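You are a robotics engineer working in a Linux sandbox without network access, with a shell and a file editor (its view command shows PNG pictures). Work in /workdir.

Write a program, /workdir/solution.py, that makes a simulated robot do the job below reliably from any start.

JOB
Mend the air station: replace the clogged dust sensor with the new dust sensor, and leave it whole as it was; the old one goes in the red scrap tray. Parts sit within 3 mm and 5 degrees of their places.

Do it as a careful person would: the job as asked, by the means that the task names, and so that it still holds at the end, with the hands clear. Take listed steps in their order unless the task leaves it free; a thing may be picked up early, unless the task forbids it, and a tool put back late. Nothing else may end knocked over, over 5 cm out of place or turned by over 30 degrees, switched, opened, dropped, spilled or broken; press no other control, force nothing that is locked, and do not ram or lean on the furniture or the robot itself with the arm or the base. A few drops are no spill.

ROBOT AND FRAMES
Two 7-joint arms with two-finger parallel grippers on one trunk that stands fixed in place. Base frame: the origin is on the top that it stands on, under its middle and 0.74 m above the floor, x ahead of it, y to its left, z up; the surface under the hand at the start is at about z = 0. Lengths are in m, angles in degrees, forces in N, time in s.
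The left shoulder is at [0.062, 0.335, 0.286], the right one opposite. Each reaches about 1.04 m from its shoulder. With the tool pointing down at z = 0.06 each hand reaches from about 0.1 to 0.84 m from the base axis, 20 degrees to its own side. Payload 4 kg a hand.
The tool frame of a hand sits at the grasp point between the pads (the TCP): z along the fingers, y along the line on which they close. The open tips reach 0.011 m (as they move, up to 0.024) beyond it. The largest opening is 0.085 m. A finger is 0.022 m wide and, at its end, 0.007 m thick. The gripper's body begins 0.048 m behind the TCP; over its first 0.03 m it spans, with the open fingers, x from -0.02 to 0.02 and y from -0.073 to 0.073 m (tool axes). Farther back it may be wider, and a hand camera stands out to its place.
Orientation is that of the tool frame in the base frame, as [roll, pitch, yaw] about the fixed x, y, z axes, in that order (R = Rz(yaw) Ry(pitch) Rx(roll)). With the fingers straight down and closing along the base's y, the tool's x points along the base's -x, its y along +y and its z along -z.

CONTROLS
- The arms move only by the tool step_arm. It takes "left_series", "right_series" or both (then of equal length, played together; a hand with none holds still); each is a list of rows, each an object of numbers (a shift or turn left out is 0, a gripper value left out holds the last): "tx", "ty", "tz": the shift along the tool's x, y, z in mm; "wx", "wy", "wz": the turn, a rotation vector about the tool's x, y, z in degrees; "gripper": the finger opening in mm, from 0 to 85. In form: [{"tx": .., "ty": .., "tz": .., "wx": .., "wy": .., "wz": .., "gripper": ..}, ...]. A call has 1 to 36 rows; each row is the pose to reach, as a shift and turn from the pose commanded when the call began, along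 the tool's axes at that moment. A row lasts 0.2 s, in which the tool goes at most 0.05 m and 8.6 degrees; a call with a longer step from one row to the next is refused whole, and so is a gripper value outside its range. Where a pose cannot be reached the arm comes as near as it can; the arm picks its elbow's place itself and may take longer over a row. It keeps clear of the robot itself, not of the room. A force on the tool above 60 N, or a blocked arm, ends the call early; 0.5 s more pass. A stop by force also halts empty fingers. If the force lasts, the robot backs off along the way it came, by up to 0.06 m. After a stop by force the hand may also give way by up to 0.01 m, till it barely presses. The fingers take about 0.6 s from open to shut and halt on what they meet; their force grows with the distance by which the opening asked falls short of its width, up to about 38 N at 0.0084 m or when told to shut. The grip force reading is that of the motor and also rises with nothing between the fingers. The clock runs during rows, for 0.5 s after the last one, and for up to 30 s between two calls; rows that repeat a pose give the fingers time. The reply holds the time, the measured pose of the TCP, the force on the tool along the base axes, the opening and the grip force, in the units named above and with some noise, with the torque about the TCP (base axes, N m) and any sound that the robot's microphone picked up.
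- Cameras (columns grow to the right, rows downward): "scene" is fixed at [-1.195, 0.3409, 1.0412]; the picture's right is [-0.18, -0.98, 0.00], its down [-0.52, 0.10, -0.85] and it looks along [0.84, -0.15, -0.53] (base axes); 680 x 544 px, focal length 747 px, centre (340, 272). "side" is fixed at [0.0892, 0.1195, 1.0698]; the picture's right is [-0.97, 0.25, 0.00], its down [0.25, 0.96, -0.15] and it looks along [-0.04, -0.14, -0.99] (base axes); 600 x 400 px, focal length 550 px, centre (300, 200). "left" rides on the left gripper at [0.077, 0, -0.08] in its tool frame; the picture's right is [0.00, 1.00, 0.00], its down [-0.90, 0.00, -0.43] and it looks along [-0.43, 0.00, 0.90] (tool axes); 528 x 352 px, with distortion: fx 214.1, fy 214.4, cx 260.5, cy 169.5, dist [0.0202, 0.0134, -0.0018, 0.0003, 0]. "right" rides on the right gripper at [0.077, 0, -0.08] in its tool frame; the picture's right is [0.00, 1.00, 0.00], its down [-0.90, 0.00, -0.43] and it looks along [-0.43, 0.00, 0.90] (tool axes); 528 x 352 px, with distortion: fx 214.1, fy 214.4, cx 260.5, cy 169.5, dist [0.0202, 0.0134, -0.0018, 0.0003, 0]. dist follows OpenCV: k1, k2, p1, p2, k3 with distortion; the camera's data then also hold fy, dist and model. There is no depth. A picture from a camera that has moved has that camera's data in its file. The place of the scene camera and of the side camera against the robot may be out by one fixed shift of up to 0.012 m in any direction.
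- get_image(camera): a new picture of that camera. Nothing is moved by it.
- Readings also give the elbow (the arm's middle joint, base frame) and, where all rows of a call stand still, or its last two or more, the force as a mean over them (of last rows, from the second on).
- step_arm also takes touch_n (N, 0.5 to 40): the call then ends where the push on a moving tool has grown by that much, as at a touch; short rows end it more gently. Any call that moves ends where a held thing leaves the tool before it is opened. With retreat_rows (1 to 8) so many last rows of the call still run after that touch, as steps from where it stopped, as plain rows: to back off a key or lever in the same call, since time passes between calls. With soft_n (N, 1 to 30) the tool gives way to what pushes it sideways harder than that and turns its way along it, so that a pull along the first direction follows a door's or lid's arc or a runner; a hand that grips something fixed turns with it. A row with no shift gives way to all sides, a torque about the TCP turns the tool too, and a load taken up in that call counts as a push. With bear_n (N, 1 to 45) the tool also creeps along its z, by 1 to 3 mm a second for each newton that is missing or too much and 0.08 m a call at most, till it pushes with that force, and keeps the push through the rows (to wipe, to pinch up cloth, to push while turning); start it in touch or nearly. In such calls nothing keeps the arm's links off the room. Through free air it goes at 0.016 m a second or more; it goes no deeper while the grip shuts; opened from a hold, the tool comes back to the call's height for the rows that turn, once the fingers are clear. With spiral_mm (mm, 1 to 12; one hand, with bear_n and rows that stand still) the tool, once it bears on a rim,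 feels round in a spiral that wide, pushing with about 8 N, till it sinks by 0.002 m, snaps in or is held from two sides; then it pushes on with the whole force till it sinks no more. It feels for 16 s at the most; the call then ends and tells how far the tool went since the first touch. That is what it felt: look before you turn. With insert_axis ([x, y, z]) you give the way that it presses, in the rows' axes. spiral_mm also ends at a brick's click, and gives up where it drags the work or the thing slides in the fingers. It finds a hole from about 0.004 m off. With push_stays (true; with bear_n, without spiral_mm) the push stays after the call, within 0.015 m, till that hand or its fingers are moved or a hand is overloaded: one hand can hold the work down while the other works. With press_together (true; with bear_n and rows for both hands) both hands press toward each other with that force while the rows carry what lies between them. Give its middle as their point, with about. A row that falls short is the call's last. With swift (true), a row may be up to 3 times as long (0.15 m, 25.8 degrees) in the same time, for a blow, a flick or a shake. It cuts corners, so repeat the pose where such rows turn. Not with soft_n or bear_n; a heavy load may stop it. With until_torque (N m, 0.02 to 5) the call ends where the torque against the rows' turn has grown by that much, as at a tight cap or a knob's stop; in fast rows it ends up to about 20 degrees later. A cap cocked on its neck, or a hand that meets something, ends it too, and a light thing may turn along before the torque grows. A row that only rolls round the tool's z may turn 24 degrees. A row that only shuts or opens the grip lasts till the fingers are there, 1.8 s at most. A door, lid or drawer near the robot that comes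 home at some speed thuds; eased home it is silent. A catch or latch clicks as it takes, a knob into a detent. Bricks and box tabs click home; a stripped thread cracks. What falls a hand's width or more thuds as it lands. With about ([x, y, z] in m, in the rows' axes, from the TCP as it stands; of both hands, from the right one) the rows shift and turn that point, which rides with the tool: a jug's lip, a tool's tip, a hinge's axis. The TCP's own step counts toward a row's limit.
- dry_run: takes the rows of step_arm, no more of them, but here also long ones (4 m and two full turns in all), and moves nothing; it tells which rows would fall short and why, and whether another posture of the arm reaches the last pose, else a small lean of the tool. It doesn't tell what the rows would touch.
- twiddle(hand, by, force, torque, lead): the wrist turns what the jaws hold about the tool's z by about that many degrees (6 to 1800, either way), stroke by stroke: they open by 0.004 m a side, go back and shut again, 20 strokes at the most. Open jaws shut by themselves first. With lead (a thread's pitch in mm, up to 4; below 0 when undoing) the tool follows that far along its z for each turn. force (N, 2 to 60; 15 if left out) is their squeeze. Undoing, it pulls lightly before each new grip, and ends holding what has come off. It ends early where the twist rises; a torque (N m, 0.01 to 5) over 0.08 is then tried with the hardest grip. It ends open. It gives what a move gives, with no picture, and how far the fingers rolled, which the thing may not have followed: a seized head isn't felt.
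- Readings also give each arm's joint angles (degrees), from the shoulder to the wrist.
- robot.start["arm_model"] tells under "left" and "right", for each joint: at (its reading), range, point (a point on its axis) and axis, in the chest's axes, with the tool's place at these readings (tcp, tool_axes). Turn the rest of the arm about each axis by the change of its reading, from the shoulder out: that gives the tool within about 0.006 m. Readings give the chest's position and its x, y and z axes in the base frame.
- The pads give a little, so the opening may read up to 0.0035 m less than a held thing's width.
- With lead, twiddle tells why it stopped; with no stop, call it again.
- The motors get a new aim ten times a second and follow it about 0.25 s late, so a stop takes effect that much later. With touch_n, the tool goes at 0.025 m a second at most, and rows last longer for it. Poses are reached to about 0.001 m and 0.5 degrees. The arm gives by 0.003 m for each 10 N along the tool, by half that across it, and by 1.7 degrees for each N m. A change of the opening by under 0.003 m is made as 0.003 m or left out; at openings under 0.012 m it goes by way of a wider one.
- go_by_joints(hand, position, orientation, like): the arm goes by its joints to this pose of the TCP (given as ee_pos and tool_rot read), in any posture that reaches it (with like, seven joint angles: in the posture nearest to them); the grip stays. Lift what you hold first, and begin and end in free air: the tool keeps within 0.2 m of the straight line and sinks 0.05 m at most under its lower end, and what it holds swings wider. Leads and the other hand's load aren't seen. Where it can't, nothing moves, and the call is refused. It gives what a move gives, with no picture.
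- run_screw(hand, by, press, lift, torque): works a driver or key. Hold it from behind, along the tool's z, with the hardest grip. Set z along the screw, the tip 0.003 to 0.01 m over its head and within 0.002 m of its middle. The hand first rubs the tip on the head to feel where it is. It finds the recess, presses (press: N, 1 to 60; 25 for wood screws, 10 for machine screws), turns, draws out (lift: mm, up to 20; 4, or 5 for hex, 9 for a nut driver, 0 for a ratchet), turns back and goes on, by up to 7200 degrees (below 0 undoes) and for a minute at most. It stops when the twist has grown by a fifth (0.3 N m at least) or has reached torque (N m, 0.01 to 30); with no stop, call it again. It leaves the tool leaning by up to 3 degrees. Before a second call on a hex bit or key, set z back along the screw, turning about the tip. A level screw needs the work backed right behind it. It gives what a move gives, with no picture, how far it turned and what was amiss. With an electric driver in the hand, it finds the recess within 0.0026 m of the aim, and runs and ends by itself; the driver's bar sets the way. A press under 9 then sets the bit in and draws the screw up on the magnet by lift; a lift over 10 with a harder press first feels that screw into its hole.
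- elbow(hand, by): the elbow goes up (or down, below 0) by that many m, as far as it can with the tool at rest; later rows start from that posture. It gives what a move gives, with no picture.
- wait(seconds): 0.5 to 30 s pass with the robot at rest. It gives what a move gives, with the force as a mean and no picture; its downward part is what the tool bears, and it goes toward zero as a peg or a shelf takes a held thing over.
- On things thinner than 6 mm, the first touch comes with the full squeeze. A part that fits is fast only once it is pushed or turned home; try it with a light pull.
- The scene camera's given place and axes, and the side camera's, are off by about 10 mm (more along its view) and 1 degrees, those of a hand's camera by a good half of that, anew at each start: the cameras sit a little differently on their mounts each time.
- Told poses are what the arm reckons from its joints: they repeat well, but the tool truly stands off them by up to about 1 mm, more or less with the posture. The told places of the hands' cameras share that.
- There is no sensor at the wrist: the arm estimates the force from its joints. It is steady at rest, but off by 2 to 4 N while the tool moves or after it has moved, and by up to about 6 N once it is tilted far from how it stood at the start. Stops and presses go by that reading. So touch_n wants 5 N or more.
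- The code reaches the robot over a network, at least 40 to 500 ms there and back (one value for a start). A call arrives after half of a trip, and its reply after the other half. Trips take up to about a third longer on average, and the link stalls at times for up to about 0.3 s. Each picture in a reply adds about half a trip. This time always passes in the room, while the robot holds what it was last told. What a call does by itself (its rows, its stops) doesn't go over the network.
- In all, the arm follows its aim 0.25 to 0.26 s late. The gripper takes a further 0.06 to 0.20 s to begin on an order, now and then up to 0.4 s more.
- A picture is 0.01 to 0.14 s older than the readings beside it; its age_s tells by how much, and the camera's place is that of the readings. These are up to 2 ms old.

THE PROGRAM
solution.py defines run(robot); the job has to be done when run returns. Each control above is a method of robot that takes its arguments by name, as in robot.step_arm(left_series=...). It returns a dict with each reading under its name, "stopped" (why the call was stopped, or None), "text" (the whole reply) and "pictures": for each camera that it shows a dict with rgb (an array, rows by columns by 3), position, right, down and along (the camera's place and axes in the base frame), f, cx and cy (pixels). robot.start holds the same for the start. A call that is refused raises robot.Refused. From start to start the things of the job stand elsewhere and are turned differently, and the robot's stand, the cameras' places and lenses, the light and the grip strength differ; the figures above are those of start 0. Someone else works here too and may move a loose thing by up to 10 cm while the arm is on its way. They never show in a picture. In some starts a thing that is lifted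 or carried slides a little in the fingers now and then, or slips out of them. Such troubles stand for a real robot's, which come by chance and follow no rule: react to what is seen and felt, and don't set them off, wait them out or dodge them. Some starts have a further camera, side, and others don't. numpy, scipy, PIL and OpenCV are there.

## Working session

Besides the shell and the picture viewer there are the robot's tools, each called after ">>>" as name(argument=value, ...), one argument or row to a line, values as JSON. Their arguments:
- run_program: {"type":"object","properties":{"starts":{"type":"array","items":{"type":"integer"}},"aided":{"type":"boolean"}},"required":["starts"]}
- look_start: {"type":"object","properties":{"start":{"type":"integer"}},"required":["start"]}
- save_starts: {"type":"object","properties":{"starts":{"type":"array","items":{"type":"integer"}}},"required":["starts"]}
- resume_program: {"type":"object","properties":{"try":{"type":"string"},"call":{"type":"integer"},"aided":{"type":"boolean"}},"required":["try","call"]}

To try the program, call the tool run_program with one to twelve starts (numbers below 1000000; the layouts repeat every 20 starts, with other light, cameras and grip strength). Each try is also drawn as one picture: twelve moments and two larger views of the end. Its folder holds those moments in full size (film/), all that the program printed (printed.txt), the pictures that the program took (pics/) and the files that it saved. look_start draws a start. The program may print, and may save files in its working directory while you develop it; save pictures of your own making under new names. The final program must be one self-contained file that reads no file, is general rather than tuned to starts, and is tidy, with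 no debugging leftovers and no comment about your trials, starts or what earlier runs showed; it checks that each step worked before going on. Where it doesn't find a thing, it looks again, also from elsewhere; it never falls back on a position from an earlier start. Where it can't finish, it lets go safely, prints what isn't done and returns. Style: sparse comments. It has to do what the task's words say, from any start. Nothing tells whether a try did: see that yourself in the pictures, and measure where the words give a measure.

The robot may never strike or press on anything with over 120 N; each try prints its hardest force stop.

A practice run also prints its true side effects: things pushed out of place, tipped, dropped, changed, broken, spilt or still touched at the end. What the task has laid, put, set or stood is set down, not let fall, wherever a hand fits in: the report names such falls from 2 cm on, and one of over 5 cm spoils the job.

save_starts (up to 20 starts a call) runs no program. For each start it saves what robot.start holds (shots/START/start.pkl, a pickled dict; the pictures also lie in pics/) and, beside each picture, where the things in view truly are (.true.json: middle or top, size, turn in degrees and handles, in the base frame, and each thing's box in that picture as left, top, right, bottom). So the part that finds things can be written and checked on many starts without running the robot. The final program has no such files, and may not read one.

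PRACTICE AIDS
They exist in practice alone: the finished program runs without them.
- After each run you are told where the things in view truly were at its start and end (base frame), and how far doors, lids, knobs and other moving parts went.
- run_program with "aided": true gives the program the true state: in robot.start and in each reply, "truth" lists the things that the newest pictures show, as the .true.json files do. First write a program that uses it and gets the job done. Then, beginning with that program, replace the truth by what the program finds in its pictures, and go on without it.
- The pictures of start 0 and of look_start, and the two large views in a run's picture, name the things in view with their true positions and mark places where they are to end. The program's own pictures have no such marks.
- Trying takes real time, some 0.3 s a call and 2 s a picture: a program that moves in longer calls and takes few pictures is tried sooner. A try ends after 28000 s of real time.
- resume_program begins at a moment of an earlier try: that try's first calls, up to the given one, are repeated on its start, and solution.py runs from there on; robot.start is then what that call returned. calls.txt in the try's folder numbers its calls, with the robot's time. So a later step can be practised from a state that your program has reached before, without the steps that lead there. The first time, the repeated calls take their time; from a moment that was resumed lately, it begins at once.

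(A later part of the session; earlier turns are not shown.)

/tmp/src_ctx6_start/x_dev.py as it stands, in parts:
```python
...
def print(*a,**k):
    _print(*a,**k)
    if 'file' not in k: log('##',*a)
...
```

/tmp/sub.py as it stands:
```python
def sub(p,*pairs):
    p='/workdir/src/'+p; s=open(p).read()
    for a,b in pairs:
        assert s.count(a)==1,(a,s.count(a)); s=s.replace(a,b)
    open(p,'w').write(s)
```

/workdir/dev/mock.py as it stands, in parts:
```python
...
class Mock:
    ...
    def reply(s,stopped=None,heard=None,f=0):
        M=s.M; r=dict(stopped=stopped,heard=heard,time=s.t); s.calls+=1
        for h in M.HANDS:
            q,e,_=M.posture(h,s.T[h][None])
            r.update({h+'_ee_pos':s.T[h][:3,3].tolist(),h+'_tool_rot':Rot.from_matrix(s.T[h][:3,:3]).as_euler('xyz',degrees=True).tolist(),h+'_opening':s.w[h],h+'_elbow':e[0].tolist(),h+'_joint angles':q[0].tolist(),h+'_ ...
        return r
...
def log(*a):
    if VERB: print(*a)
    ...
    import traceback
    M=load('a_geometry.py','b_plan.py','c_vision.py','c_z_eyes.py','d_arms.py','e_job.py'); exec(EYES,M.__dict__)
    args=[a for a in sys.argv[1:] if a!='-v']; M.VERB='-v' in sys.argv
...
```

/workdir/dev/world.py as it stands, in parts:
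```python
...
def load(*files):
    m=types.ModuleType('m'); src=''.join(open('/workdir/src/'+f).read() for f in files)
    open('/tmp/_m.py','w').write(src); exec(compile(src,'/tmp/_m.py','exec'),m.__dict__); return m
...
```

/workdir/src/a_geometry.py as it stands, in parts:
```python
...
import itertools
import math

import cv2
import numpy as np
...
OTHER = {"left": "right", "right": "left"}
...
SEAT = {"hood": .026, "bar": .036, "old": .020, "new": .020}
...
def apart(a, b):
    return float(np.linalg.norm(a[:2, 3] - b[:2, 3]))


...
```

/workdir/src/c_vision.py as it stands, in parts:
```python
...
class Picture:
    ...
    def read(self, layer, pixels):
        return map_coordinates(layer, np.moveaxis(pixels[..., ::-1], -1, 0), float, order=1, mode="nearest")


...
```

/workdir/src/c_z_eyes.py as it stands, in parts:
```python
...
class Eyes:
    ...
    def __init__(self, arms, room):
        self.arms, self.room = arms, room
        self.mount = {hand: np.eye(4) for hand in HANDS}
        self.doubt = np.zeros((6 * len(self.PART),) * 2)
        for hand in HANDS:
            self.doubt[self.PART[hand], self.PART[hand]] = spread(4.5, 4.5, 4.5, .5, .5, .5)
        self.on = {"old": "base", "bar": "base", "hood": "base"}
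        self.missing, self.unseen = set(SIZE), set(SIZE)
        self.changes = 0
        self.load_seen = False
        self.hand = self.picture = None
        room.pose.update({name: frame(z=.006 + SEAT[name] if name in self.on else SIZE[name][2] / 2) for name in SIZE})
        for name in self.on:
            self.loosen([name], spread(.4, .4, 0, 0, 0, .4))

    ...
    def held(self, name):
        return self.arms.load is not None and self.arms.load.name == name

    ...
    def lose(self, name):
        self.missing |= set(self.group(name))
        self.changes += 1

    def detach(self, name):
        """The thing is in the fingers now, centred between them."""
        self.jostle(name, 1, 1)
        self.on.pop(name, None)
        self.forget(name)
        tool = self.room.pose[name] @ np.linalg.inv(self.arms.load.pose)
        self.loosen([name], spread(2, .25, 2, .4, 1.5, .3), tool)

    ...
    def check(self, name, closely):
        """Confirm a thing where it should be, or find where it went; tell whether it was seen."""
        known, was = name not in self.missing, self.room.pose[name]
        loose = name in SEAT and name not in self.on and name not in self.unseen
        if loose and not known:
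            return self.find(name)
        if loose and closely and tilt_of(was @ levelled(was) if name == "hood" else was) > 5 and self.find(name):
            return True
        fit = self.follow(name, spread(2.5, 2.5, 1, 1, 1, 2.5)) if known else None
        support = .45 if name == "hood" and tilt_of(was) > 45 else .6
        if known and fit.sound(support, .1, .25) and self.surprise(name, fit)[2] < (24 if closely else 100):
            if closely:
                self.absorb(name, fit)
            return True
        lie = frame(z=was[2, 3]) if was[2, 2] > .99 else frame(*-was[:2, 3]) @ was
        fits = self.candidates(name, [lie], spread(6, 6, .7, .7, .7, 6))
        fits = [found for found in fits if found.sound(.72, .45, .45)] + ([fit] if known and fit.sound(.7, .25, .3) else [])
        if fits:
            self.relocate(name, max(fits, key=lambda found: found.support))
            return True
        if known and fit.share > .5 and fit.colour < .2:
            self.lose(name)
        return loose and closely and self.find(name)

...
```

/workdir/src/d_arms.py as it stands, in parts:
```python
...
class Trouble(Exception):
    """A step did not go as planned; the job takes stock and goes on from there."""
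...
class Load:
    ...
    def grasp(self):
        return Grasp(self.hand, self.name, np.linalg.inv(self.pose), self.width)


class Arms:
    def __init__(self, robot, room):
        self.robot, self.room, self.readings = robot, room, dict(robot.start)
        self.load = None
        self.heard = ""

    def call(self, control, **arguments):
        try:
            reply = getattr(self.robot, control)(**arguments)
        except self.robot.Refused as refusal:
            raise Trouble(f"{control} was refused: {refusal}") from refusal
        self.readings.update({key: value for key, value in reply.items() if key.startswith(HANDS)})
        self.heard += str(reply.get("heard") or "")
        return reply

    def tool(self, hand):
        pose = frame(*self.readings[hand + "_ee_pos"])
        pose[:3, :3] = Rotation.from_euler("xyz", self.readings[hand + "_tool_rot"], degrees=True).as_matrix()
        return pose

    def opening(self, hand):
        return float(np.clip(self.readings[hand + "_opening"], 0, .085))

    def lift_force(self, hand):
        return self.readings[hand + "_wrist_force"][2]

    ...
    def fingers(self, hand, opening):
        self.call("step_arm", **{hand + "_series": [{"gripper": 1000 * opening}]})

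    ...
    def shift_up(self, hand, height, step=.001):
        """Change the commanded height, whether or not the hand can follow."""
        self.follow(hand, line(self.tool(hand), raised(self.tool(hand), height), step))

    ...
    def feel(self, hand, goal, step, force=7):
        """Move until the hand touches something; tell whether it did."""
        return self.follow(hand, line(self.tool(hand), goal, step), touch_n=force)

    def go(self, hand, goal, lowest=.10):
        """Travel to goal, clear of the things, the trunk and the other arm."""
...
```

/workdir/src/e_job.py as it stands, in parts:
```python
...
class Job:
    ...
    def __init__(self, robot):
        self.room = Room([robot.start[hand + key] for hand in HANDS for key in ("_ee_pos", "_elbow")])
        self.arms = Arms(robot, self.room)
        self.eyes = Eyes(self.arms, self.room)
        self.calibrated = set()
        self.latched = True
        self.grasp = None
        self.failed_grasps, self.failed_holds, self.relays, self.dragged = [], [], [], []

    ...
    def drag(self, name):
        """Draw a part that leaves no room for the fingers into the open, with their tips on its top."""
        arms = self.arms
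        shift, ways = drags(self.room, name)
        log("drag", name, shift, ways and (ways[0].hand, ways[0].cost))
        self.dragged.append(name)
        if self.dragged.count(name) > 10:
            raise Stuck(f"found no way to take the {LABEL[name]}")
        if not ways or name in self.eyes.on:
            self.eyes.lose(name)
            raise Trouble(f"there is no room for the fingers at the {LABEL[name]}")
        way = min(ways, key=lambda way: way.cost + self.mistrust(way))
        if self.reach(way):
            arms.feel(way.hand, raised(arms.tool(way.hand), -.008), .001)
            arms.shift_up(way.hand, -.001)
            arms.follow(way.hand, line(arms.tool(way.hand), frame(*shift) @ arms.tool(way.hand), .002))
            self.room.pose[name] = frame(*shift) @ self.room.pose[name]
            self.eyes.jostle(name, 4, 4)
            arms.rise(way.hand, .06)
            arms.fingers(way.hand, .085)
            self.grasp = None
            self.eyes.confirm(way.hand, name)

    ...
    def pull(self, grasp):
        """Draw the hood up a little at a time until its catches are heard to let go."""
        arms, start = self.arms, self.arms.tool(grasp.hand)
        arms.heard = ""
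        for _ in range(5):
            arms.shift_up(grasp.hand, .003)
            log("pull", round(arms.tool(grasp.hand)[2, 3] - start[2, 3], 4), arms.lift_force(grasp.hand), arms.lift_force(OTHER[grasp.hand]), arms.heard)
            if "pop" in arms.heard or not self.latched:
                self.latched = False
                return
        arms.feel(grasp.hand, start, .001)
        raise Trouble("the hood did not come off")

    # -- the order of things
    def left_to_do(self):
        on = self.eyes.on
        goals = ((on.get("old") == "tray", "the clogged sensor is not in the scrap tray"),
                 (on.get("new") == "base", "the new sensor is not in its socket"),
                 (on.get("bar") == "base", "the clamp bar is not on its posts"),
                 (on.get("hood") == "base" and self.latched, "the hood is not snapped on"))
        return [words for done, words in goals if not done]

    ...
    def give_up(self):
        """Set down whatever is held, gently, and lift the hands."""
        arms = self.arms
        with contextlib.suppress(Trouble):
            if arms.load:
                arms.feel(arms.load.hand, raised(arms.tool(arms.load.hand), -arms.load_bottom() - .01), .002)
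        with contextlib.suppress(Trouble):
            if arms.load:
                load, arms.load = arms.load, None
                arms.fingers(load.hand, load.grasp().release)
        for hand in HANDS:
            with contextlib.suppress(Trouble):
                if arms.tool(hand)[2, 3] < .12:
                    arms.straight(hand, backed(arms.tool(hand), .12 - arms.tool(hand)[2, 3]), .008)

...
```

```bash
cd /workdir; cp -r src /tmp/src_ctx7_start; python3 - <<'E'
exec(open('/tmp/sub.py').read())
sub('a_geometry.py',("import math\n","import math\nimport re\n"))
sub('d_arms.py',('''        self.heard = ""

''','''        self.latched = True

'''),('''        self.heard += str(reply.get("heard") or "")
''','''        for sound in re.findall("pop|snap", str(reply.get("heard"))):
            self.latched = sound == "snap"
'''))
sub('e_job.py',('''        self.latched = True
''',''),
('''        arms = self.arms
        arms.heard = ""
        for _ in range(8):
            if "snap" not in arms.heard and arms.lift_force(hand) < 42:
                arms.shift_up(hand, -.003)
        log("push", arms.lift_force(hand), arms.heard)
        self.latched = "snap" in arms.heard
        arms.shift_up(hand, max(arms.lift_force(hand), 0) / 3500, .002)
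        return self.latched
''','''        arms = self.arms
        for _ in range(8):
            if not arms.latched and arms.lift_force(hand) < 42:
                arms.shift_up(hand, -.003)
        log("push", arms.lift_force(hand), arms.latched)
        arms.shift_up(hand, max(arms.lift_force(hand), 0) / 3500, .002)
        return arms.latched
'''),
('''        """Draw the hood up a little at a time until its catches are heard to let go."""
        arms, start = self.arms, self.arms.tool(grasp.hand)
        arms.heard = ""
        for _ in range(5):
            arms.shift_up(grasp.hand, .003)
            log("pull", round(arms.tool(grasp.hand)[2, 3] - start[2, 3], 4), arms.lift_force(grasp.hand), arms.lift_force(OTHER[grasp.hand]), arms.heard)
            if "pop" in arms.heard or not self.latched:
                self.latched = False
                return
        arms.feel(grasp.hand, start, .001)
        raise Trouble("the hood did not come off")
''','''        """Draw the hood up until its catches are heard to let go, or it has risen without stirring the base."""
        arms, hand = self.arms, grasp.hand
        start, press = arms.tool(hand), arms.lift_force(OTHER[hand])
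        for _ in range(5):
            arms.shift_up(hand, .003)
            log("pull", round(arms.tool(hand)[2, 3] - start[2, 3], 4), arms.lift_force(hand), arms.lift_force(OTHER[hand]), arms.latched)
            if not arms.latched:
                return
        if arms.tool(hand)[2, 3] < start[2, 3] + .012 or abs(arms.lift_force(OTHER[hand]) - press) > 1.5:
            arms.feel(hand, start, .001)
            raise Trouble("the hood did not come off")
        arms.latched = False
'''),
('and self.latched, "the hood','and self.arms.latched, "the hood'),
('''        with contextlib.suppress(Trouble):
            if arms.load:
                load, arms.load = arms.load, None
                arms.fingers(load.hand, load.grasp().release)
''','''        grasp, arms.load = arms.load.grasp() if arms.load else self.grasp, None
        with contextlib.suppress(Trouble):
            if grasp and .003 < arms.opening(grasp.hand) < grasp.release:
                arms.fingers(grasp.hand, grasp.release)
'''))
sub('c_z_eyes.py',('''        self.changes = 0
''','''        self.changes, self.alarms = 0, []
'''),('''    def detach(self, name):''','''    def miss(self, name):
        """A thing doesn't show where it should. If it has turned up there before, another has moved to hide it."""
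        pose = self.room.pose[name]
        repeats = sum(other == name and apart(pose, was) < .005 for other, was in self.alarms)
        self.alarms.append((name, pose))
        loose = [other for other in SEAT if other not in self.on and other != name and not self.held(other)]
        for suspect in ([name], loose, [])[min(repeats, 2)]:
            self.lose(suspect)

    def detach(self, name):'''),
('''fit.colour < .2:
            self.lose(name)''','''fit.colour < .2:
            self.miss(name)'''))
E
grep -n "heard\|latched" src/*.py; grep -h "stopped\|heard" runs/031_start705/trace.txt | head -3 | cut -c1-300; python3 - <<'E'
import pickle
d=pickle.load(open('/workdir/shots/0/start.pkl','rb')); print(d.keys())
E
./build.sh; grep -n "heard" dev/mock.py
```

```text
src/d_arms.py:37:        self.latched = True
src/d_arms.py:45:        for sound in re.findall("pop|snap", str(reply.get("heard"))):
src/d_arms.py:46:            self.latched = sound == "snap"
src/e_job.py:270:        """Press the hood down until its catches are heard to take."""
src/e_job.py:273:            if not arms.latched and arms.lift_force(hand) < 42:
src/e_job.py:275:        log("push", arms.lift_force(hand), arms.latched)
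src/e_job.py:277:        return arms.latched
src/e_job.py:343:        """Draw the hood up until its catches are heard to let go, or it has risen without stirring the base."""
src/e_job.py:348:            log("pull", round(arms.tool(hand)[2, 3] - start[2, 3], 4), arms.lift_force(hand), arms.lift_force(OTHER[hand]), arms.latched)
src/e_job.py:349:            if not arms.latched:
src/e_job.py:354:        arms.latched = False
src/e_job.py:363:                 (on.get("hood") == "base" and self.arms.latched, "the hood is not snapped on"))
52 95.1 feel<hold_down<open_station<advance left 16 [0.257, 0.132, 0.0322] [-179.9, 28.1, 16.7] F [0.0, 1.0, 3.3] op 0.0684 0.1 oF [-2.1, 0.3, 0.6] ["stopped in row 10 (left hand): the force on the tool changed by as much as was asked; the commanded pose now lies on the row's line, as far along as t
54 97.6 shift_up<hold_down<open_station<advance left 2 [0.2569, 0.1316, 0.0308] [-179.9, 27.6, 16.4] F [0.3, 1.1, 21.2] op 0.0707 8.8 oF [-1.0, 1.2, 0.7] ['heard: pop']
62 110.5 straight<open_station<advance<run left 1 [0.2549, 0.1333, 0.0357] [179.7, 28.2, 16.3] F [0.4, 1.5, 2.0] op 0.0688 0.2 oF [-1.1, 0.7, 0.8] ['stopped in row 1 (left hand): the held thing left the tool; the commanded pose is now the measured one']
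dict_keys(['stopped', 'text', 'time', 'left_ee_pos', 'left_tool_rot', 'left_wrist_force', 'left_moment', 'left_opening', 'left_gripper_force', 'left_joint angles', 'left_elbow', 'right_ee_pos', 'right_tool_rot', 'right_wrist_force', 'right_moment', 'right_opening', 'right_gripper_force', 'right_joint angles', 'right_elbow', 'chest position', 'chest axes', 'pictures', 'arm_model'])
25:    def reply(s,stopped=None,heard=None,f=0):
26:        M=s.M; r=dict(stopped=stopped,heard=heard,time=s.t); s.calls+=1
46:        heard=None; s.t+=.5
63:                if n=='hood' and not s.popped and p[2,3]>floor+.003: s.popped=True; heard='pop'
67:                    if n=='hood': heard='snap'
79:        return s.reply(heard=heard)
```

>>> run_program(
  starts=[705,801,806,808,812,819],
  aided=true,
)

```text
start 705: the program ran to its end; ended at 312 s after 200 calls; force stops 0; side effects: none; picture: runs/032_start705/film.png
truly, at the start (base frame, m): air station base middle [0.209, 0.119, 0.024], turned -163.0 degrees; new dust sensor middle [0.137, -0.061, 0.011], turned -73.0 degrees; air station hood middle [0.209, 0.119, 0.032], turned -163.0 degrees; red scrap tray top [0.303, -0.037, 0.004], turned -135.0 degrees; orange power switch middle [0.576, 0.242, 0.089], slid to 0.0 (shut 0.0, open 0.016); scrap tray middle [0.303, -0.037, 0.011], turned -135.0 degrees; green plug middle [0.478, 0.391, 0.006], turned -45.0 degrees; green plug middle [0.447, 0.422, 0.006], turned -45.0 degrees; blue plug middle [0.511, 0.358, 0.006], turned -45.0 degrees; blue plug middle [0.542, 0.327, 0.006], turned -45.0 degrees; red plug middle [0.55, 0.462, 0.006], turned 135.0 degrees; green patch lead middle [0.374, 0.317, 0.003]; red plug middle [0.519, 0.493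, 0.006], turned 135.0 degrees; yellow plug middle [0.582, 0.429, 0.006], turned 135.0 degrees; blue patch lead middle [0.437, 0.253, 0.003]; yellow plug middle [0.613, 0.398, 0.006], turned 135.0 degrees
truly, at the end (base frame, m): air station base middle [0.209, 0.12, 0.024], turned -163.0 degrees; new dust sensor middle [0.209, 0.121, 0.026], turned -163.0 degrees; air station hood middle [0.209, 0.12, 0.032], turned -163.0 degrees; clogged dust sensor middle [0.303, -0.038, 0.015], turned 165.0 degrees; red scrap tray top [0.303, -0.037, 0.004], turned -135.0 degrees; green patch lead middle [0.374, 0.317, 0.003]; blue patch lead middle [0.437, 0.253, 0.003]; green plug middle [0.447, 0.422, 0.006], turned -45.0 degrees; green plug middle [0.478, 0.391, 0.006], turned -45.0 degrees; orange power switch middle [0.576, 0.242, 0.089], slid to 0.0 (shut 0.0, open 0.016); scrap tray middle [0.303, -0.037, 0.011], turned -135.0 degrees; red plug middle [0.519, 0.493, 0.006], turned 135.0 degrees
truly, parts that move: orange power switch slides from 0 (shut) to 16 (open) mm: 0 at the start, 0 to 0 on the way, 0 at the end
The air station is mended.

start 801: the program ran to its end; ended at 330 s after 210 calls; force stops 0; side effects: none; picture: runs/032_start801/film.png
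truly, at the start (base frame, m): air station base middle [0.144, 0.157, 0.024], turned 161.0 degrees; new dust sensor middle [0.086, -0.063, 0.011], turned -28.0 degrees; air station hood middle [0.144, 0.157, 0.032], turned 161.0 degrees; red scrap tray top [0.221, -0.006, 0.004], turned -126.0 degrees; orange power switch middle [0.506, 0.242, 0.089], slid to 0.0 (shut 0.0, open 0.016); scrap tray middle [0.221, -0.006, 0.011], turned -126.0 degrees; blue patch lead middle [0.366, 0.253, 0.003]; red plug middle [0.448, 0.493, 0.006], turned 135.0 degrees; green plug middle [0.377, 0.422, 0.006], turned -45.0 degrees; red plug middle [0.479, 0.462, 0.006], turned 135.0 degrees; green plug middle [0.408, 0.391, 0.006], turned -45.0 degrees; yellow plug middle [0.512, 0.429, 0.006], turned 135.0 degrees; blue plug middle [0.44, 0.358, 0.006], turned -45.0 degrees; yellow plug middle [0.543, 0.398, 0.006], turned 135.0 degrees; green patch lead middle [0.303, 0.317, 0.003]; blue plug middle [0.471, 0.327, 0.006], turned -45.0 degrees
truly, at the end (base frame, m): air station base middle [0.144, 0.158, 0.024], turned 161.0 degrees; new dust sensor middle [0.144, 0.158, 0.026], turned -19.0 degrees; air station hood middle [0.144, 0.158, 0.032], turned 161.0 degrees; clogged dust sensor middle [0.221, -0.006, 0.015], turned 145.0 degrees; red scrap tray top [0.221, -0.006, 0.004], turned -126.0 degrees; scrap tray middle [0.221, -0.006, 0.011], turned -126.0 degrees; green patch lead middle [0.303, 0.317, 0.003]; orange power switch middle [0.506, 0.242, 0.089], slid to 0.0 (shut 0.0, open 0.016); blue patch lead middle [0.366, 0.253, 0.003]; green plug middle [0.408, 0.391, 0.006], turned -45.0 degrees; blue plug middle [0.44, 0.358, 0.006], turned -45.0 degrees; green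 plug middle [0.377, 0.422, 0.006], turned -45.0 degrees; blue plug middle [0.471, 0.327, 0.006], turned -45.0 degrees; red plug middle [0.479, 0.462, 0.006], turned 135.0 degrees; yellow plug middle [0.512, 0.429, 0.006], turned 135.0 degrees; red plug middle [0.448, 0.493, 0.006], turned 135.0 degrees
truly, parts that move: orange power switch slides from 0 (shut) to 16 (open) mm: 0 at the start, 0 to 0 on the way, 0 at the end
The air station is mended.

start 806: the program ran to its end; ended at 334 s after 199 calls; force stops 0; side effects: none; picture: runs/032_start806/film.png
truly, at the start (base frame, m): air station base middle [0.206, 0.011, 0.024], turned -105.0 degrees; new dust sensor middle [0.428, -0.037, 0.011], turned 20.0 degrees; air station hood middle [0.206, 0.011, 0.032], turned -105.0 degrees; red scrap tray top [0.375, -0.147, 0.004], turned 170.0 degrees; orange power switch middle [0.436, 0.279, 0.089], slid to 0.0 (shut 0.0, open 0.016); blue patch lead middle [0.33, 0.188, 0.003]; blue plug middle [0.352, 0.315, 0.006], turned 0.0 degrees; patch chart middle [0.637, 0.365, 0.187], turned -90.0 degrees; green patch lead middle [0.24, 0.188, 0.003]; blue plug middle [0.308, 0.315, 0.006], turned 0.0 degrees; scrap tray middle [0.375, -0.147, 0.011], turned 170.0 degrees; green plug middle [0.262, 0.315, 0.006], turned 0.0 degrees; green plug middle [0.218, 0.315, 0.006], turned 0.0 degrees; yellow plug middle [0.352, 0.416, 0.006], turned -180.0 degrees; yellow plug middle [0.308, 0.416, 0.006], turned -180.0 degrees; red plug middle [0.262, 0.416, 0.006], turned -180.0 degrees
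truly, at the end (base frame, m): air station base middle [0.206, 0.01, 0.024], turned -105.0 degrees; new dust sensor middle [0.206, 0.011, 0.026], turned 75.0 degrees; air station hood middle [0.206, 0.01, 0.032], turned -105.0 degrees; clogged dust sensor middle [0.375, -0.146, 0.015], turned -99.0 degrees; red scrap tray top [0.375, -0.147, 0.004], turned 170.0 degrees; green patch lead middle [0.24, 0.188, 0.003]; orange power switch middle [0.436, 0.279, 0.089], slid to 0.0 (shut 0.0, open 0.016); blue patch lead middle [0.33, 0.188, 0.003]; scrap tray middle [0.375, -0.147, 0.011], turned 170.0 degrees; green plug middle [0.218, 0.315, 0.006], turned 0.0 degrees; green plug middle [0.262, 0.315, 0.006], turned 0.0 degrees; blue plug middle [0.308, 0.315, 0.006], turned 0.0 degrees; blue plug middle [0.352, 0.315, 0.006], turned 0.0 degrees; patch chart middle [0.637, 0.365, 0.187], turned -90.0 degrees; yellow plug middle [0.352, 0.416, 0.006], turned -180.0 degrees; yellow plug middle [0.308, 0.416, 0.006], turned -180.0 degrees
truly, parts that move: orange power switch slides from 0 (shut) to 16 (open) mm: 0 at the start, 0 to 0 on the way, 0 at the end
The air station is mended.

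start 808: the program ran to its end; ended at 375 s after 217 calls; force stops 0; side effects: none; picture: runs/032_start808/film.png
truly, at the start (base frame, m): air station base middle [0.212, -0.072, 0.024], turned -114.0 degrees; new dust sensor middle [0.308, 0.051, 0.011], turned 174.0 degrees; air station hood middle [0.212, -0.072, 0.032], turned -114.0 degrees; red scrap tray top [0.371, -0.191, 0.004], turned -121.0 degrees; orange power switch middle [0.436, 0.279, 0.089], slid to 0.0 (shut 0.0, open 0.016); blue patch lead middle [0.33, 0.188, 0.003]; scrap tray middle [0.371, -0.191, 0.011], turned -121.0 degrees; green patch lead middle [0.24, 0.188, 0.003]; patch chart middle [0.637, 0.365, 0.187], turned -90.0 degrees; blue plug middle [0.352, 0.315, 0.006], turned 0.0 degrees; blue plug middle [0.308, 0.315, 0.006], turned 0.0 degrees; green plug middle [0.262, 0.315, 0.006], turned 0.0 degrees; green plug middle [0.218, 0.315, 0.006], turned 0.0 degrees
truly, at the end (base frame, m): air station base middle [0.221, -0.074, 0.024], turned -121.0 degrees; new dust sensor middle [0.221, -0.074, 0.026], turned 59.0 degrees; air station hood middle [0.221, -0.074, 0.032], turned -121.0 degrees; clogged dust sensor middle [0.371, -0.192, 0.015], turned -90.0 degrees; red scrap tray top [0.371, -0.191, 0.004], turned -121.0 degrees; scrap tray middle [0.371, -0.191, 0.011], turned -121.0 degrees; green patch lead middle [0.24, 0.188, 0.003]; blue patch lead middle [0.33, 0.188, 0.003]; orange t-shirt middle [0.078, -0.514, 0.026], its own corners (two of the hem, then the upper outer ends) [[0.06, -0.506, 0.001], [0.094, -0.565, 0.001], [0.116, -0.601, 0.005], [0.012, -0.441, 0.001]], the middle of its top edge [0.079, -0.629, 0.001], 24% lying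 open; green plug middle [0.262, 0.315, 0.006], turned 0.0 degrees; green plug middle [0.218, 0.315, 0.006], turned 0.0 degrees; blue plug middle [0.308, 0.315, 0.006], turned 0.0 degrees; blue plug middle [0.352, 0.315, 0.006], turned 0.0 degrees
truly, parts that move: orange power switch slides from 0 (shut) to 16 (open) mm: 0 at the start, 0 to 0 on the way, 0 at the end
Trouble: the clogged sensor left the fingers.
The air station is mended.

start 812: the program ran to its end; ended at 326 s after 216 calls; force stops 0; side effects: none; picture: runs/032_start812/film.png
truly, at the start (base frame, m): air station base middle [0.193, 0.137, 0.024], turned -180.0 degrees; new dust sensor middle [0.319, 0.032, 0.011], turned -124.0 degrees; air station hood middle [0.193, 0.137, 0.032], turned -180.0 degrees; red scrap tray top [0.257, -0.055, 0.004], turned 28.0 degrees; red plug middle [0.55, 0.462, 0.006], turned 135.0 degrees; yellow plug middle [0.582, 0.429, 0.006], turned 135.0 degrees; red plug middle [0.519, 0.493, 0.006], turned 135.0 degrees; orange power switch middle [0.576, 0.242, 0.089], slid to 0.0 (shut 0.0, open 0.016); green plug middle [0.478, 0.391, 0.006], turned -45.0 degrees; yellow plug middle [0.613, 0.398, 0.006], turned 135.0 degrees; blue plug middle [0.511, 0.358, 0.006], turned -45.0 degrees; green plug middle [0.447, 0.422, 0.006], turned -45.0 degrees; blue plug middle [0.542, 0.327, 0.006], turned -45.0 degrees; green patch lead middle [0.374, 0.317, 0.003]; blue patch lead middle [0.437, 0.253, 0.003]; scrap tray middle [0.257, -0.055, 0.011], turned 28.0 degrees
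truly, at the end (base frame, m): air station base middle [0.193, 0.137, 0.024], turned -180.0 degrees; new dust sensor middle [0.193, 0.137, 0.026], turned -179.0 degrees; air station hood middle [0.193, 0.137, 0.032], turned -179.0 degrees; clogged dust sensor middle [0.258, -0.055, 0.015], turned 148.0 degrees; red scrap tray top [0.257, -0.055, 0.004], turned 28.0 degrees; green plug middle [0.447, 0.422, 0.006], turned -45.0 degrees; green plug middle [0.478, 0.391, 0.006], turned -45.0 degrees; green patch lead middle [0.374, 0.317, 0.003]; blue plug middle [0.511, 0.358, 0.006], turned -45.0 degrees; red plug middle [0.519, 0.493, 0.006], turned 135.0 degrees; blue patch lead middle [0.437, 0.253, 0.003]; red plug middle [0.55, 0.462, 0.006], turned 135.0 degrees; blue plug middle [0.542, 0.327, 0.006], turned -45.0 degrees; yellow plug middle [0.582, 0.429, 0.006], turned 135.0 degrees; scrap tray middle [0.257, -0.055, 0.011], turned 28.0 degrees; orange power switch middle [0.576, 0.242, 0.089], slid to 0.0 (shut 0.0, open 0.016)
truly, parts that move: orange power switch slides from 0 (shut) to 16 (open) mm: 0 at the start, 0 to 0 on the way, 0 at the end
The air station is mended.

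start 819: the program ran to its end; ended at 327 s after 190 calls; force stops 0; side effects: none; picture: runs/032_start819/film.png
truly, at the start (base frame, m): air station base middle [0.22, 0.111, 0.024], turned -126.0 degrees; new dust sensor middle [0.135, 0.011, 0.011], turned -101.0 degrees; air station hood middle [0.22, 0.111, 0.032], turned -126.0 degrees; red scrap tray top [0.33, 0.04, 0.004], turned 42.0 degrees; red plug middle [0.483, 0.458, 0.006], turned 135.0 degrees; red plug middle [0.515, 0.427, 0.006], turned 135.0 degrees; green plug middle [0.412, 0.386, 0.006], turned -45.0 degrees; yellow plug middle [0.547, 0.394, 0.006], turned 135.0 degrees; green plug middle [0.443, 0.355, 0.006], turned -45.0 degrees; yellow plug middle [0.578, 0.363, 0.006], turned 135.0 degrees; blue plug middle [0.476, 0.323, 0.006], turned -45.0 degrees; blue plug middle [0.507, 0.292, 0.006], turned -45.0 degrees; scrap tray middle [0.33, 0.04, 0.011], turned 42.0 degrees; orange power switch middle [0.541, 0.207, 0.089], slid to 0.0 (shut 0.0, open 0.016); green patch lead middle [0.338, 0.281, 0.003]; blue patch lead middle [0.402, 0.218, 0.003]
truly, at the end (base frame, m): air station base middle [0.222, 0.111, 0.024], turned -130.0 degrees; new dust sensor middle [0.222, 0.111, 0.026], turned -130.0 degrees; air station hood middle [0.222, 0.111, 0.032], turned -130.0 degrees; clogged dust sensor middle [0.33, 0.04, 0.015], turned -78.0 degrees; red scrap tray top [0.33, 0.04, 0.004], turned 42.0 degrees; green plug middle [0.443, 0.355, 0.006], turned -45.0 degrees; green plug middle [0.412, 0.386, 0.006], turned -45.0 degrees; green patch lead middle [0.338, 0.281, 0.003]; blue patch lead middle [0.402, 0.218, 0.003]; blue plug middle [0.507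, 0.292, 0.006], turned -45.0 degrees; orange power switch middle [0.541, 0.207, 0.089], slid to 0.0 (shut 0.0, open 0.016); scrap tray middle [0.33, 0.04, 0.011], turned 42.0 degrees; red plug middle [0.515, 0.427, 0.006], turned 135.0 degrees; red plug middle [0.483, 0.458, 0.006], turned 135.0 degrees; yellow plug middle [0.547, 0.394, 0.006], turned 135.0 degrees; yellow plug middle [0.578, 0.363, 0.006], turned 135.0 degrees
truly, parts that move: orange power switch slides from 0 (shut) to 16 (open) mm: 0 at the start, 0 to 0 on the way, 0 at the end
The air station is mended.
```

```bash
cd /workdir; python3 - <<'E'
import pickle,glob
for r in ('032_start808','032_start819'):
    print(r); last=None
    for f in sorted(glob.glob(f'runs/{r}/p*.pkl')):
        d=pickle.load(open(f,'rb'))
        for t in d['truth'] or []:
            if t['name']=='air station base':
                k=([round(x,3) for x in t['centre']],t['yaw'])
                if k!=last: print(' ',f[-7:-4],d['tag'],k)
                last=k
E
cut -c1-190 runs/032_start808/log.txt | sed -n 1,75p
```

```text
032_start808
  p01 survey<run ([0.212, -0.072, 0.024], -114.0)
  p10 hover ([0.22, -0.073, 0.024], -120.0)
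  p15 hover ([0.221, -0.073, 0.024], -121.0)
  p30 look_at_load<seat<put ([0.221, -0.074, 0.024], -121.0)
032_start819
  p01 survey<run ([0.22, 0.111, 0.024], -126.0)
  p09 hover ([0.221, 0.111, 0.024], -130.0)
  p39 confirm<let_go ([0.222, 0.111, 0.024], -130.0)
  p1 c1 l survey<run | tray s1.00 v1.00 c0.68 x5 |base [-212.   72.   -0.] -66.0 t0 u4.4 CHANGE  {'hood', 'new', 'old', 'base', 'bar'}
  p2 c2 r survey<run | tray s0.97 v0.92 c1.00 x9 |base [-211.9   72.1   -0. ] -66.0 t0 u3.7  {'hood', 'new', 'old', 'base', 'bar'}
  p3 c7 l survey<run | hood s0.93 v1.00 c1.00 x11; new s1.00 v1.00 c1.00 x0 |base [ 8.3  1.9 -0. ] -0.3 t0 u3.6 CHANGE  
   elbow right True 0.004
  p4 c19 r survey<run | hood s0.98 v1.00 c1.00 x21; new s1.00 v1.00 c1.00 x3; tray s0.98 v1.00 c0.68 x9 |base [ 0.7 -1.  -0. ] -0.3 t0 u2.5 CHANGE  
   elbow left True 0.002
  p5 c30 l calibrate | hood s1.00 v1.00 c1.00 x1 |base [ 0.2 -3.8 -0. ] -0.3 t0 u2.2  
  p6 c34 l calibrate | hood s1.00 v1.00 c1.00 x7 |base [ 1.1 -0.4 -0. ] -0.4 t0 u1.2  
   elbow left True 0.008
  p7 c40 l calibrate | hood s0.85 v1.00 c1.00 x2 |base [ 0.6 -0.2 -0. ] -0.3 t0 u0.9  
   elbow left True 0.011
  p8 c48 l reach | hood s1.00 v1.00 c1.00 x1 |hood [ 0.4 -0.4  0. ] -0.3 t0 u0.7  
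  p9 c50 l reach | hood s0.99 v1.00 c1.00 x1 |hood [ 0.5 -0.6  0. ] -0.3 t0 u0.6  
open 3.4 left 0.0 [-0.058 -0.032]
hold True -0.002 1.6
pull 0.0023 -0.4 23.2 False
  p10 c75 l hover | hood s0.94 v1.00 c0.96 x29 |hood [0.1 0.3 4.9] -0.1 t12 u0.6  
  p11 c77 l hover | hood s0.95 v1.00 c0.96 x7 |hood [ 0.2 -0.2  0.4] -0.0 t6 u0.6  
set down hood -0.0008
  p12 c82 l confirm<let_go | hood s1.00 v1.00 c1.00 x1 |hood [-0.4  0.1  0. ] 0.2 t0 u0.6  
transfer bar None 1.0 ('left', 0.016, 0)
  p13 c85 l reach | base s0.94 v0.72 c0.86 x0 |bar [ 0.1 -0.2 -0. ] 0.5 t0 u0.6  
  p14 c87 l reach | base s0.97 v0.71 c0.95 x2 |bar [ 0.3 -0.3 -0. ] 0.6 t0 u0.6  
  p15 c94 l hover | bar s0.94 v1.00 c0.92 x0 |bar [0.2 0.6 0.2] 0.4 t0 u0.6  
  p16 c96 l hover | bar s0.89 v1.00 c0.88 x1 |bar [ 0.5  0.5 -0.3] 0.3 t0 u0.6  
set down bar -0.0005
  p17 c101 l confirm<let_go | bar s0.97 v1.00 c0.98 x0 |bar [ 0.4 -0.2  0. ] 0.3 t0 u0.6  
transfer old tray 0.2 ('left', 0.034, 0)
  p18 c104 l reach | base s0.95 v0.76 c0.88 x1 |old [ 0.9 -0.5  0. ] 0.0 t0 u0.5  
  p19 c106 l reach | base s0.91 v0.81 c0.95 x1 |old [ 0.9 -0.6  0. ] 0.1 t0 u0.5  
## Trouble: the clogged sensor left the fingers.
find old [(0.93, 14, 0.98, 0.91), (0.93, 14, 0.97, 0.91), (0.91, 14, 0.98, 0.91), (0.91, 14, 0.98, 0.9)]
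settle old None [ 0.2873 -0.1182  0.0157] 15 15 0.0047
  p20 c115 l recover<run | old s0.91 v0.98 c0.91 x0 |old [ 0.3  0.7 -1.1] -0.4 t15 u0.5 CHANGE 4.2s 
transfer old tray 0.7 ('left', 0.044, 10)
   elbow left True 0.032
find old [(0.95, 12, 1.0, 1.0), (0.82, 8, 1.0, 1.0), (0.82, 8, 1.0, 1.0), (0.79, 8, 1.0, 1.0)]
settle old None [ 0.286  -0.1184  0.0156] 8 8 0.0046
  p21 c121 l reach | old s0.95 v1.00 c1.00 x0 |old [-0.9  0.4 -1. ] -0.0 t15 u0.5 3.8s 
find old [(0.81, 5, 1.0, 1.0), (0.78, 7, 1.0, 0.83), (0.78, 6, 1.0, 0.87), (0.74, 10, 1.0, 0.92)]
settle old None [ 0.2867 -0.119   0.0167] 14 14 0.0057
  p22 c123 l reach | old s0.74 v1.00 c0.92 x0 |old [-0.3 -0.  -0.3] 0.1 t15 u0.5 4.1s 
  p23 c130 l hover | old s0.70 v1.00 c0.88 x1; tray s0.96 v0.90 c0.89 x2 |tray [ 0.5 -0.2  0. ] 0.3 t0 |old [ 0.2 -0.3  0.4] 0.0 t1 u0.5  
  p24 c132 l hover | old s0.56 v1.00 c0.94 x1 |old [-0.4 -0.3 -0.5] -0.5 t1 u0.5  
set down old 0.0039
  p25 c137 l confirm<let_go | tray s0.87 v0.99 c0.92 x2 |old [-0.8  0.8  0. ] -0.6 t0 u0.5  
confirm old 0.61 1.0 0.71 [-0.5 -1.3 -0.3  0.3  0.1  0.1]
transfer new base 0.4 ('left', 0.034, 0)
  p26 c141 l reach | new s1.00 v1.00 c1.00 x1 |new [0.5 0.2 0. ] -0.2 t0 u0.5  
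  p27 c143 l reach | new s0.99 v1.00 c0.95 x2 |new [0.4 0.3 0. ] -0.4 t0 u0.5  
   elbow left False 0.018
  p28 c154 l hover | new s0.90 v1.00 c1.00 x0; base s0.98 v0.79 c0.89 x0 |base [-0.1 -0.5 -0. ] 0.1 t0 |new [0.6 0.3 0.1] 0.1 t0 u0.5  
  p29 c156 l hover | new s0.90 v1.00 c1.00 x1; base s0.94 v0.54 c1.00 x1 |base [ 0.1 -0.6 -0. ] 0.1 t0 |new [ 0.6  0.7 -0.4] 0.2 t0 u0.5  
  p30 c160 l look_at_load<seat<put | new s0.93 v0.85 c0.97 x3 |new [ 0.1  0.5 -0.2] 0.1 t0 u0.5  
seat new 0 0 [-0.1  0.  -0.2] [ 0.6  0.3 -0. ] -0.1 4.6 True
  p31 c163 l confirm<let_go | base s0.91 v0.77 c0.80 x1 |new [0.1 0.3 0. ] 0.1 t0 u0.5  
confirm new 1.0 0.88 1.0 [-0.1  0.2 -0.3  0.4  1.  -0.2]
transfer bar base 0.7 ('left', 0.016, 0)
  p32 c166 l reach | bar s1.00 v1.00 c1.00 x4 |bar [0.6 0.7 0. ] 0.3 t0 u0.5  
  p33 c168 l reach | bar s0.97 v1.00 c0.96 x1 |bar [0.8 0.6 0. ] 0.2 t0 u0.5  
  p34 c175 l hover | bar s0.91 v1.00 c0.96 x0; base s1.00 v0.63 c0.82 x1 |base [ 0.1  0.5 -0. ] 0.1 t0 |bar [ 0.8 -0.1 -0.2] 0.2 t0 u0.5  
  p35 c177 l hover | bar s0.91 v1.00 c0.92 x0; base s1.00 v0.51 c0.92 x1 |base [ 0.2  0.4 -0. ] 0.1 t0 |bar [ 0.6  0.3 -0.2] -0.2 t0 u0.5  
  p36 c181 l look_at_load<seat<put | bar s0.89 v0.81 c1.00 x0 |bar [ 0.6  0.6 -0.2] -0.2 t0 u0.5  
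seat bar 0 0 [-0.2  0.6 -0.2] [-0.  -0.4 -0.3] -0.0 2.3 True
  p37 c184 l confirm<let_go | base s0.94 v0.71 c0.81 x1 |bar [ 1.1  0.3 -0. ] 0.2 t0 u0.5  
confirm bar 0.96 0.91 1.0 [-0.5  0.4  0.4  0.   0.3 -0.4]
transfer hood base 0.0 ('left', 0.057, 0)
  p38 c188 l reach | hood s1.00 v1.00 c1.00 x2 |hood [-0.3  0.4  0. ] 0.4 t0 u0.4  
  p39 c190 l reach | hood s1.00 v1.00 c1.00 x0 |hood [-0.4  0.3  0. ] 0.4 t0 u0.4  
  p40 c197 l hover | hood s0.92 v1.00 c0.96 x2; base s1.00 v0.36 c0.77 x1 |base [-0.1  0.1 -0. ] 0.1 t0 |hood [-0.7 -0.8 -0. ] 0.1 t0 u0.4  
  p41 c199 l hover | hood s0.93 v1.00 c0.96 x1; base s1.00 v0.23 c1.00 x2 |base [ 0.1  0.4 -0. ] 0.2 t0 |hood [0.6 0.4 0.3] 0.1 t1 u0.4  
  p42 c203 l look_at_load<seat<put | hood s0.94 v1.00 c0.93 x1 |hood [ 0.4 -0.2  0.3] 0.1 t0 u0.4  
seat hood 0 0 [-0.8  0.3  1.3] [-0.4 -0.1 -0.1] 1.1 3.6 True
push 26.9 True
  p43 c212 l confirm<let_go | hood s1.00 v1.00 c1.00 x0 |hood [-0.3  0.1  0. ] 0.1 t0 u0.4  
```

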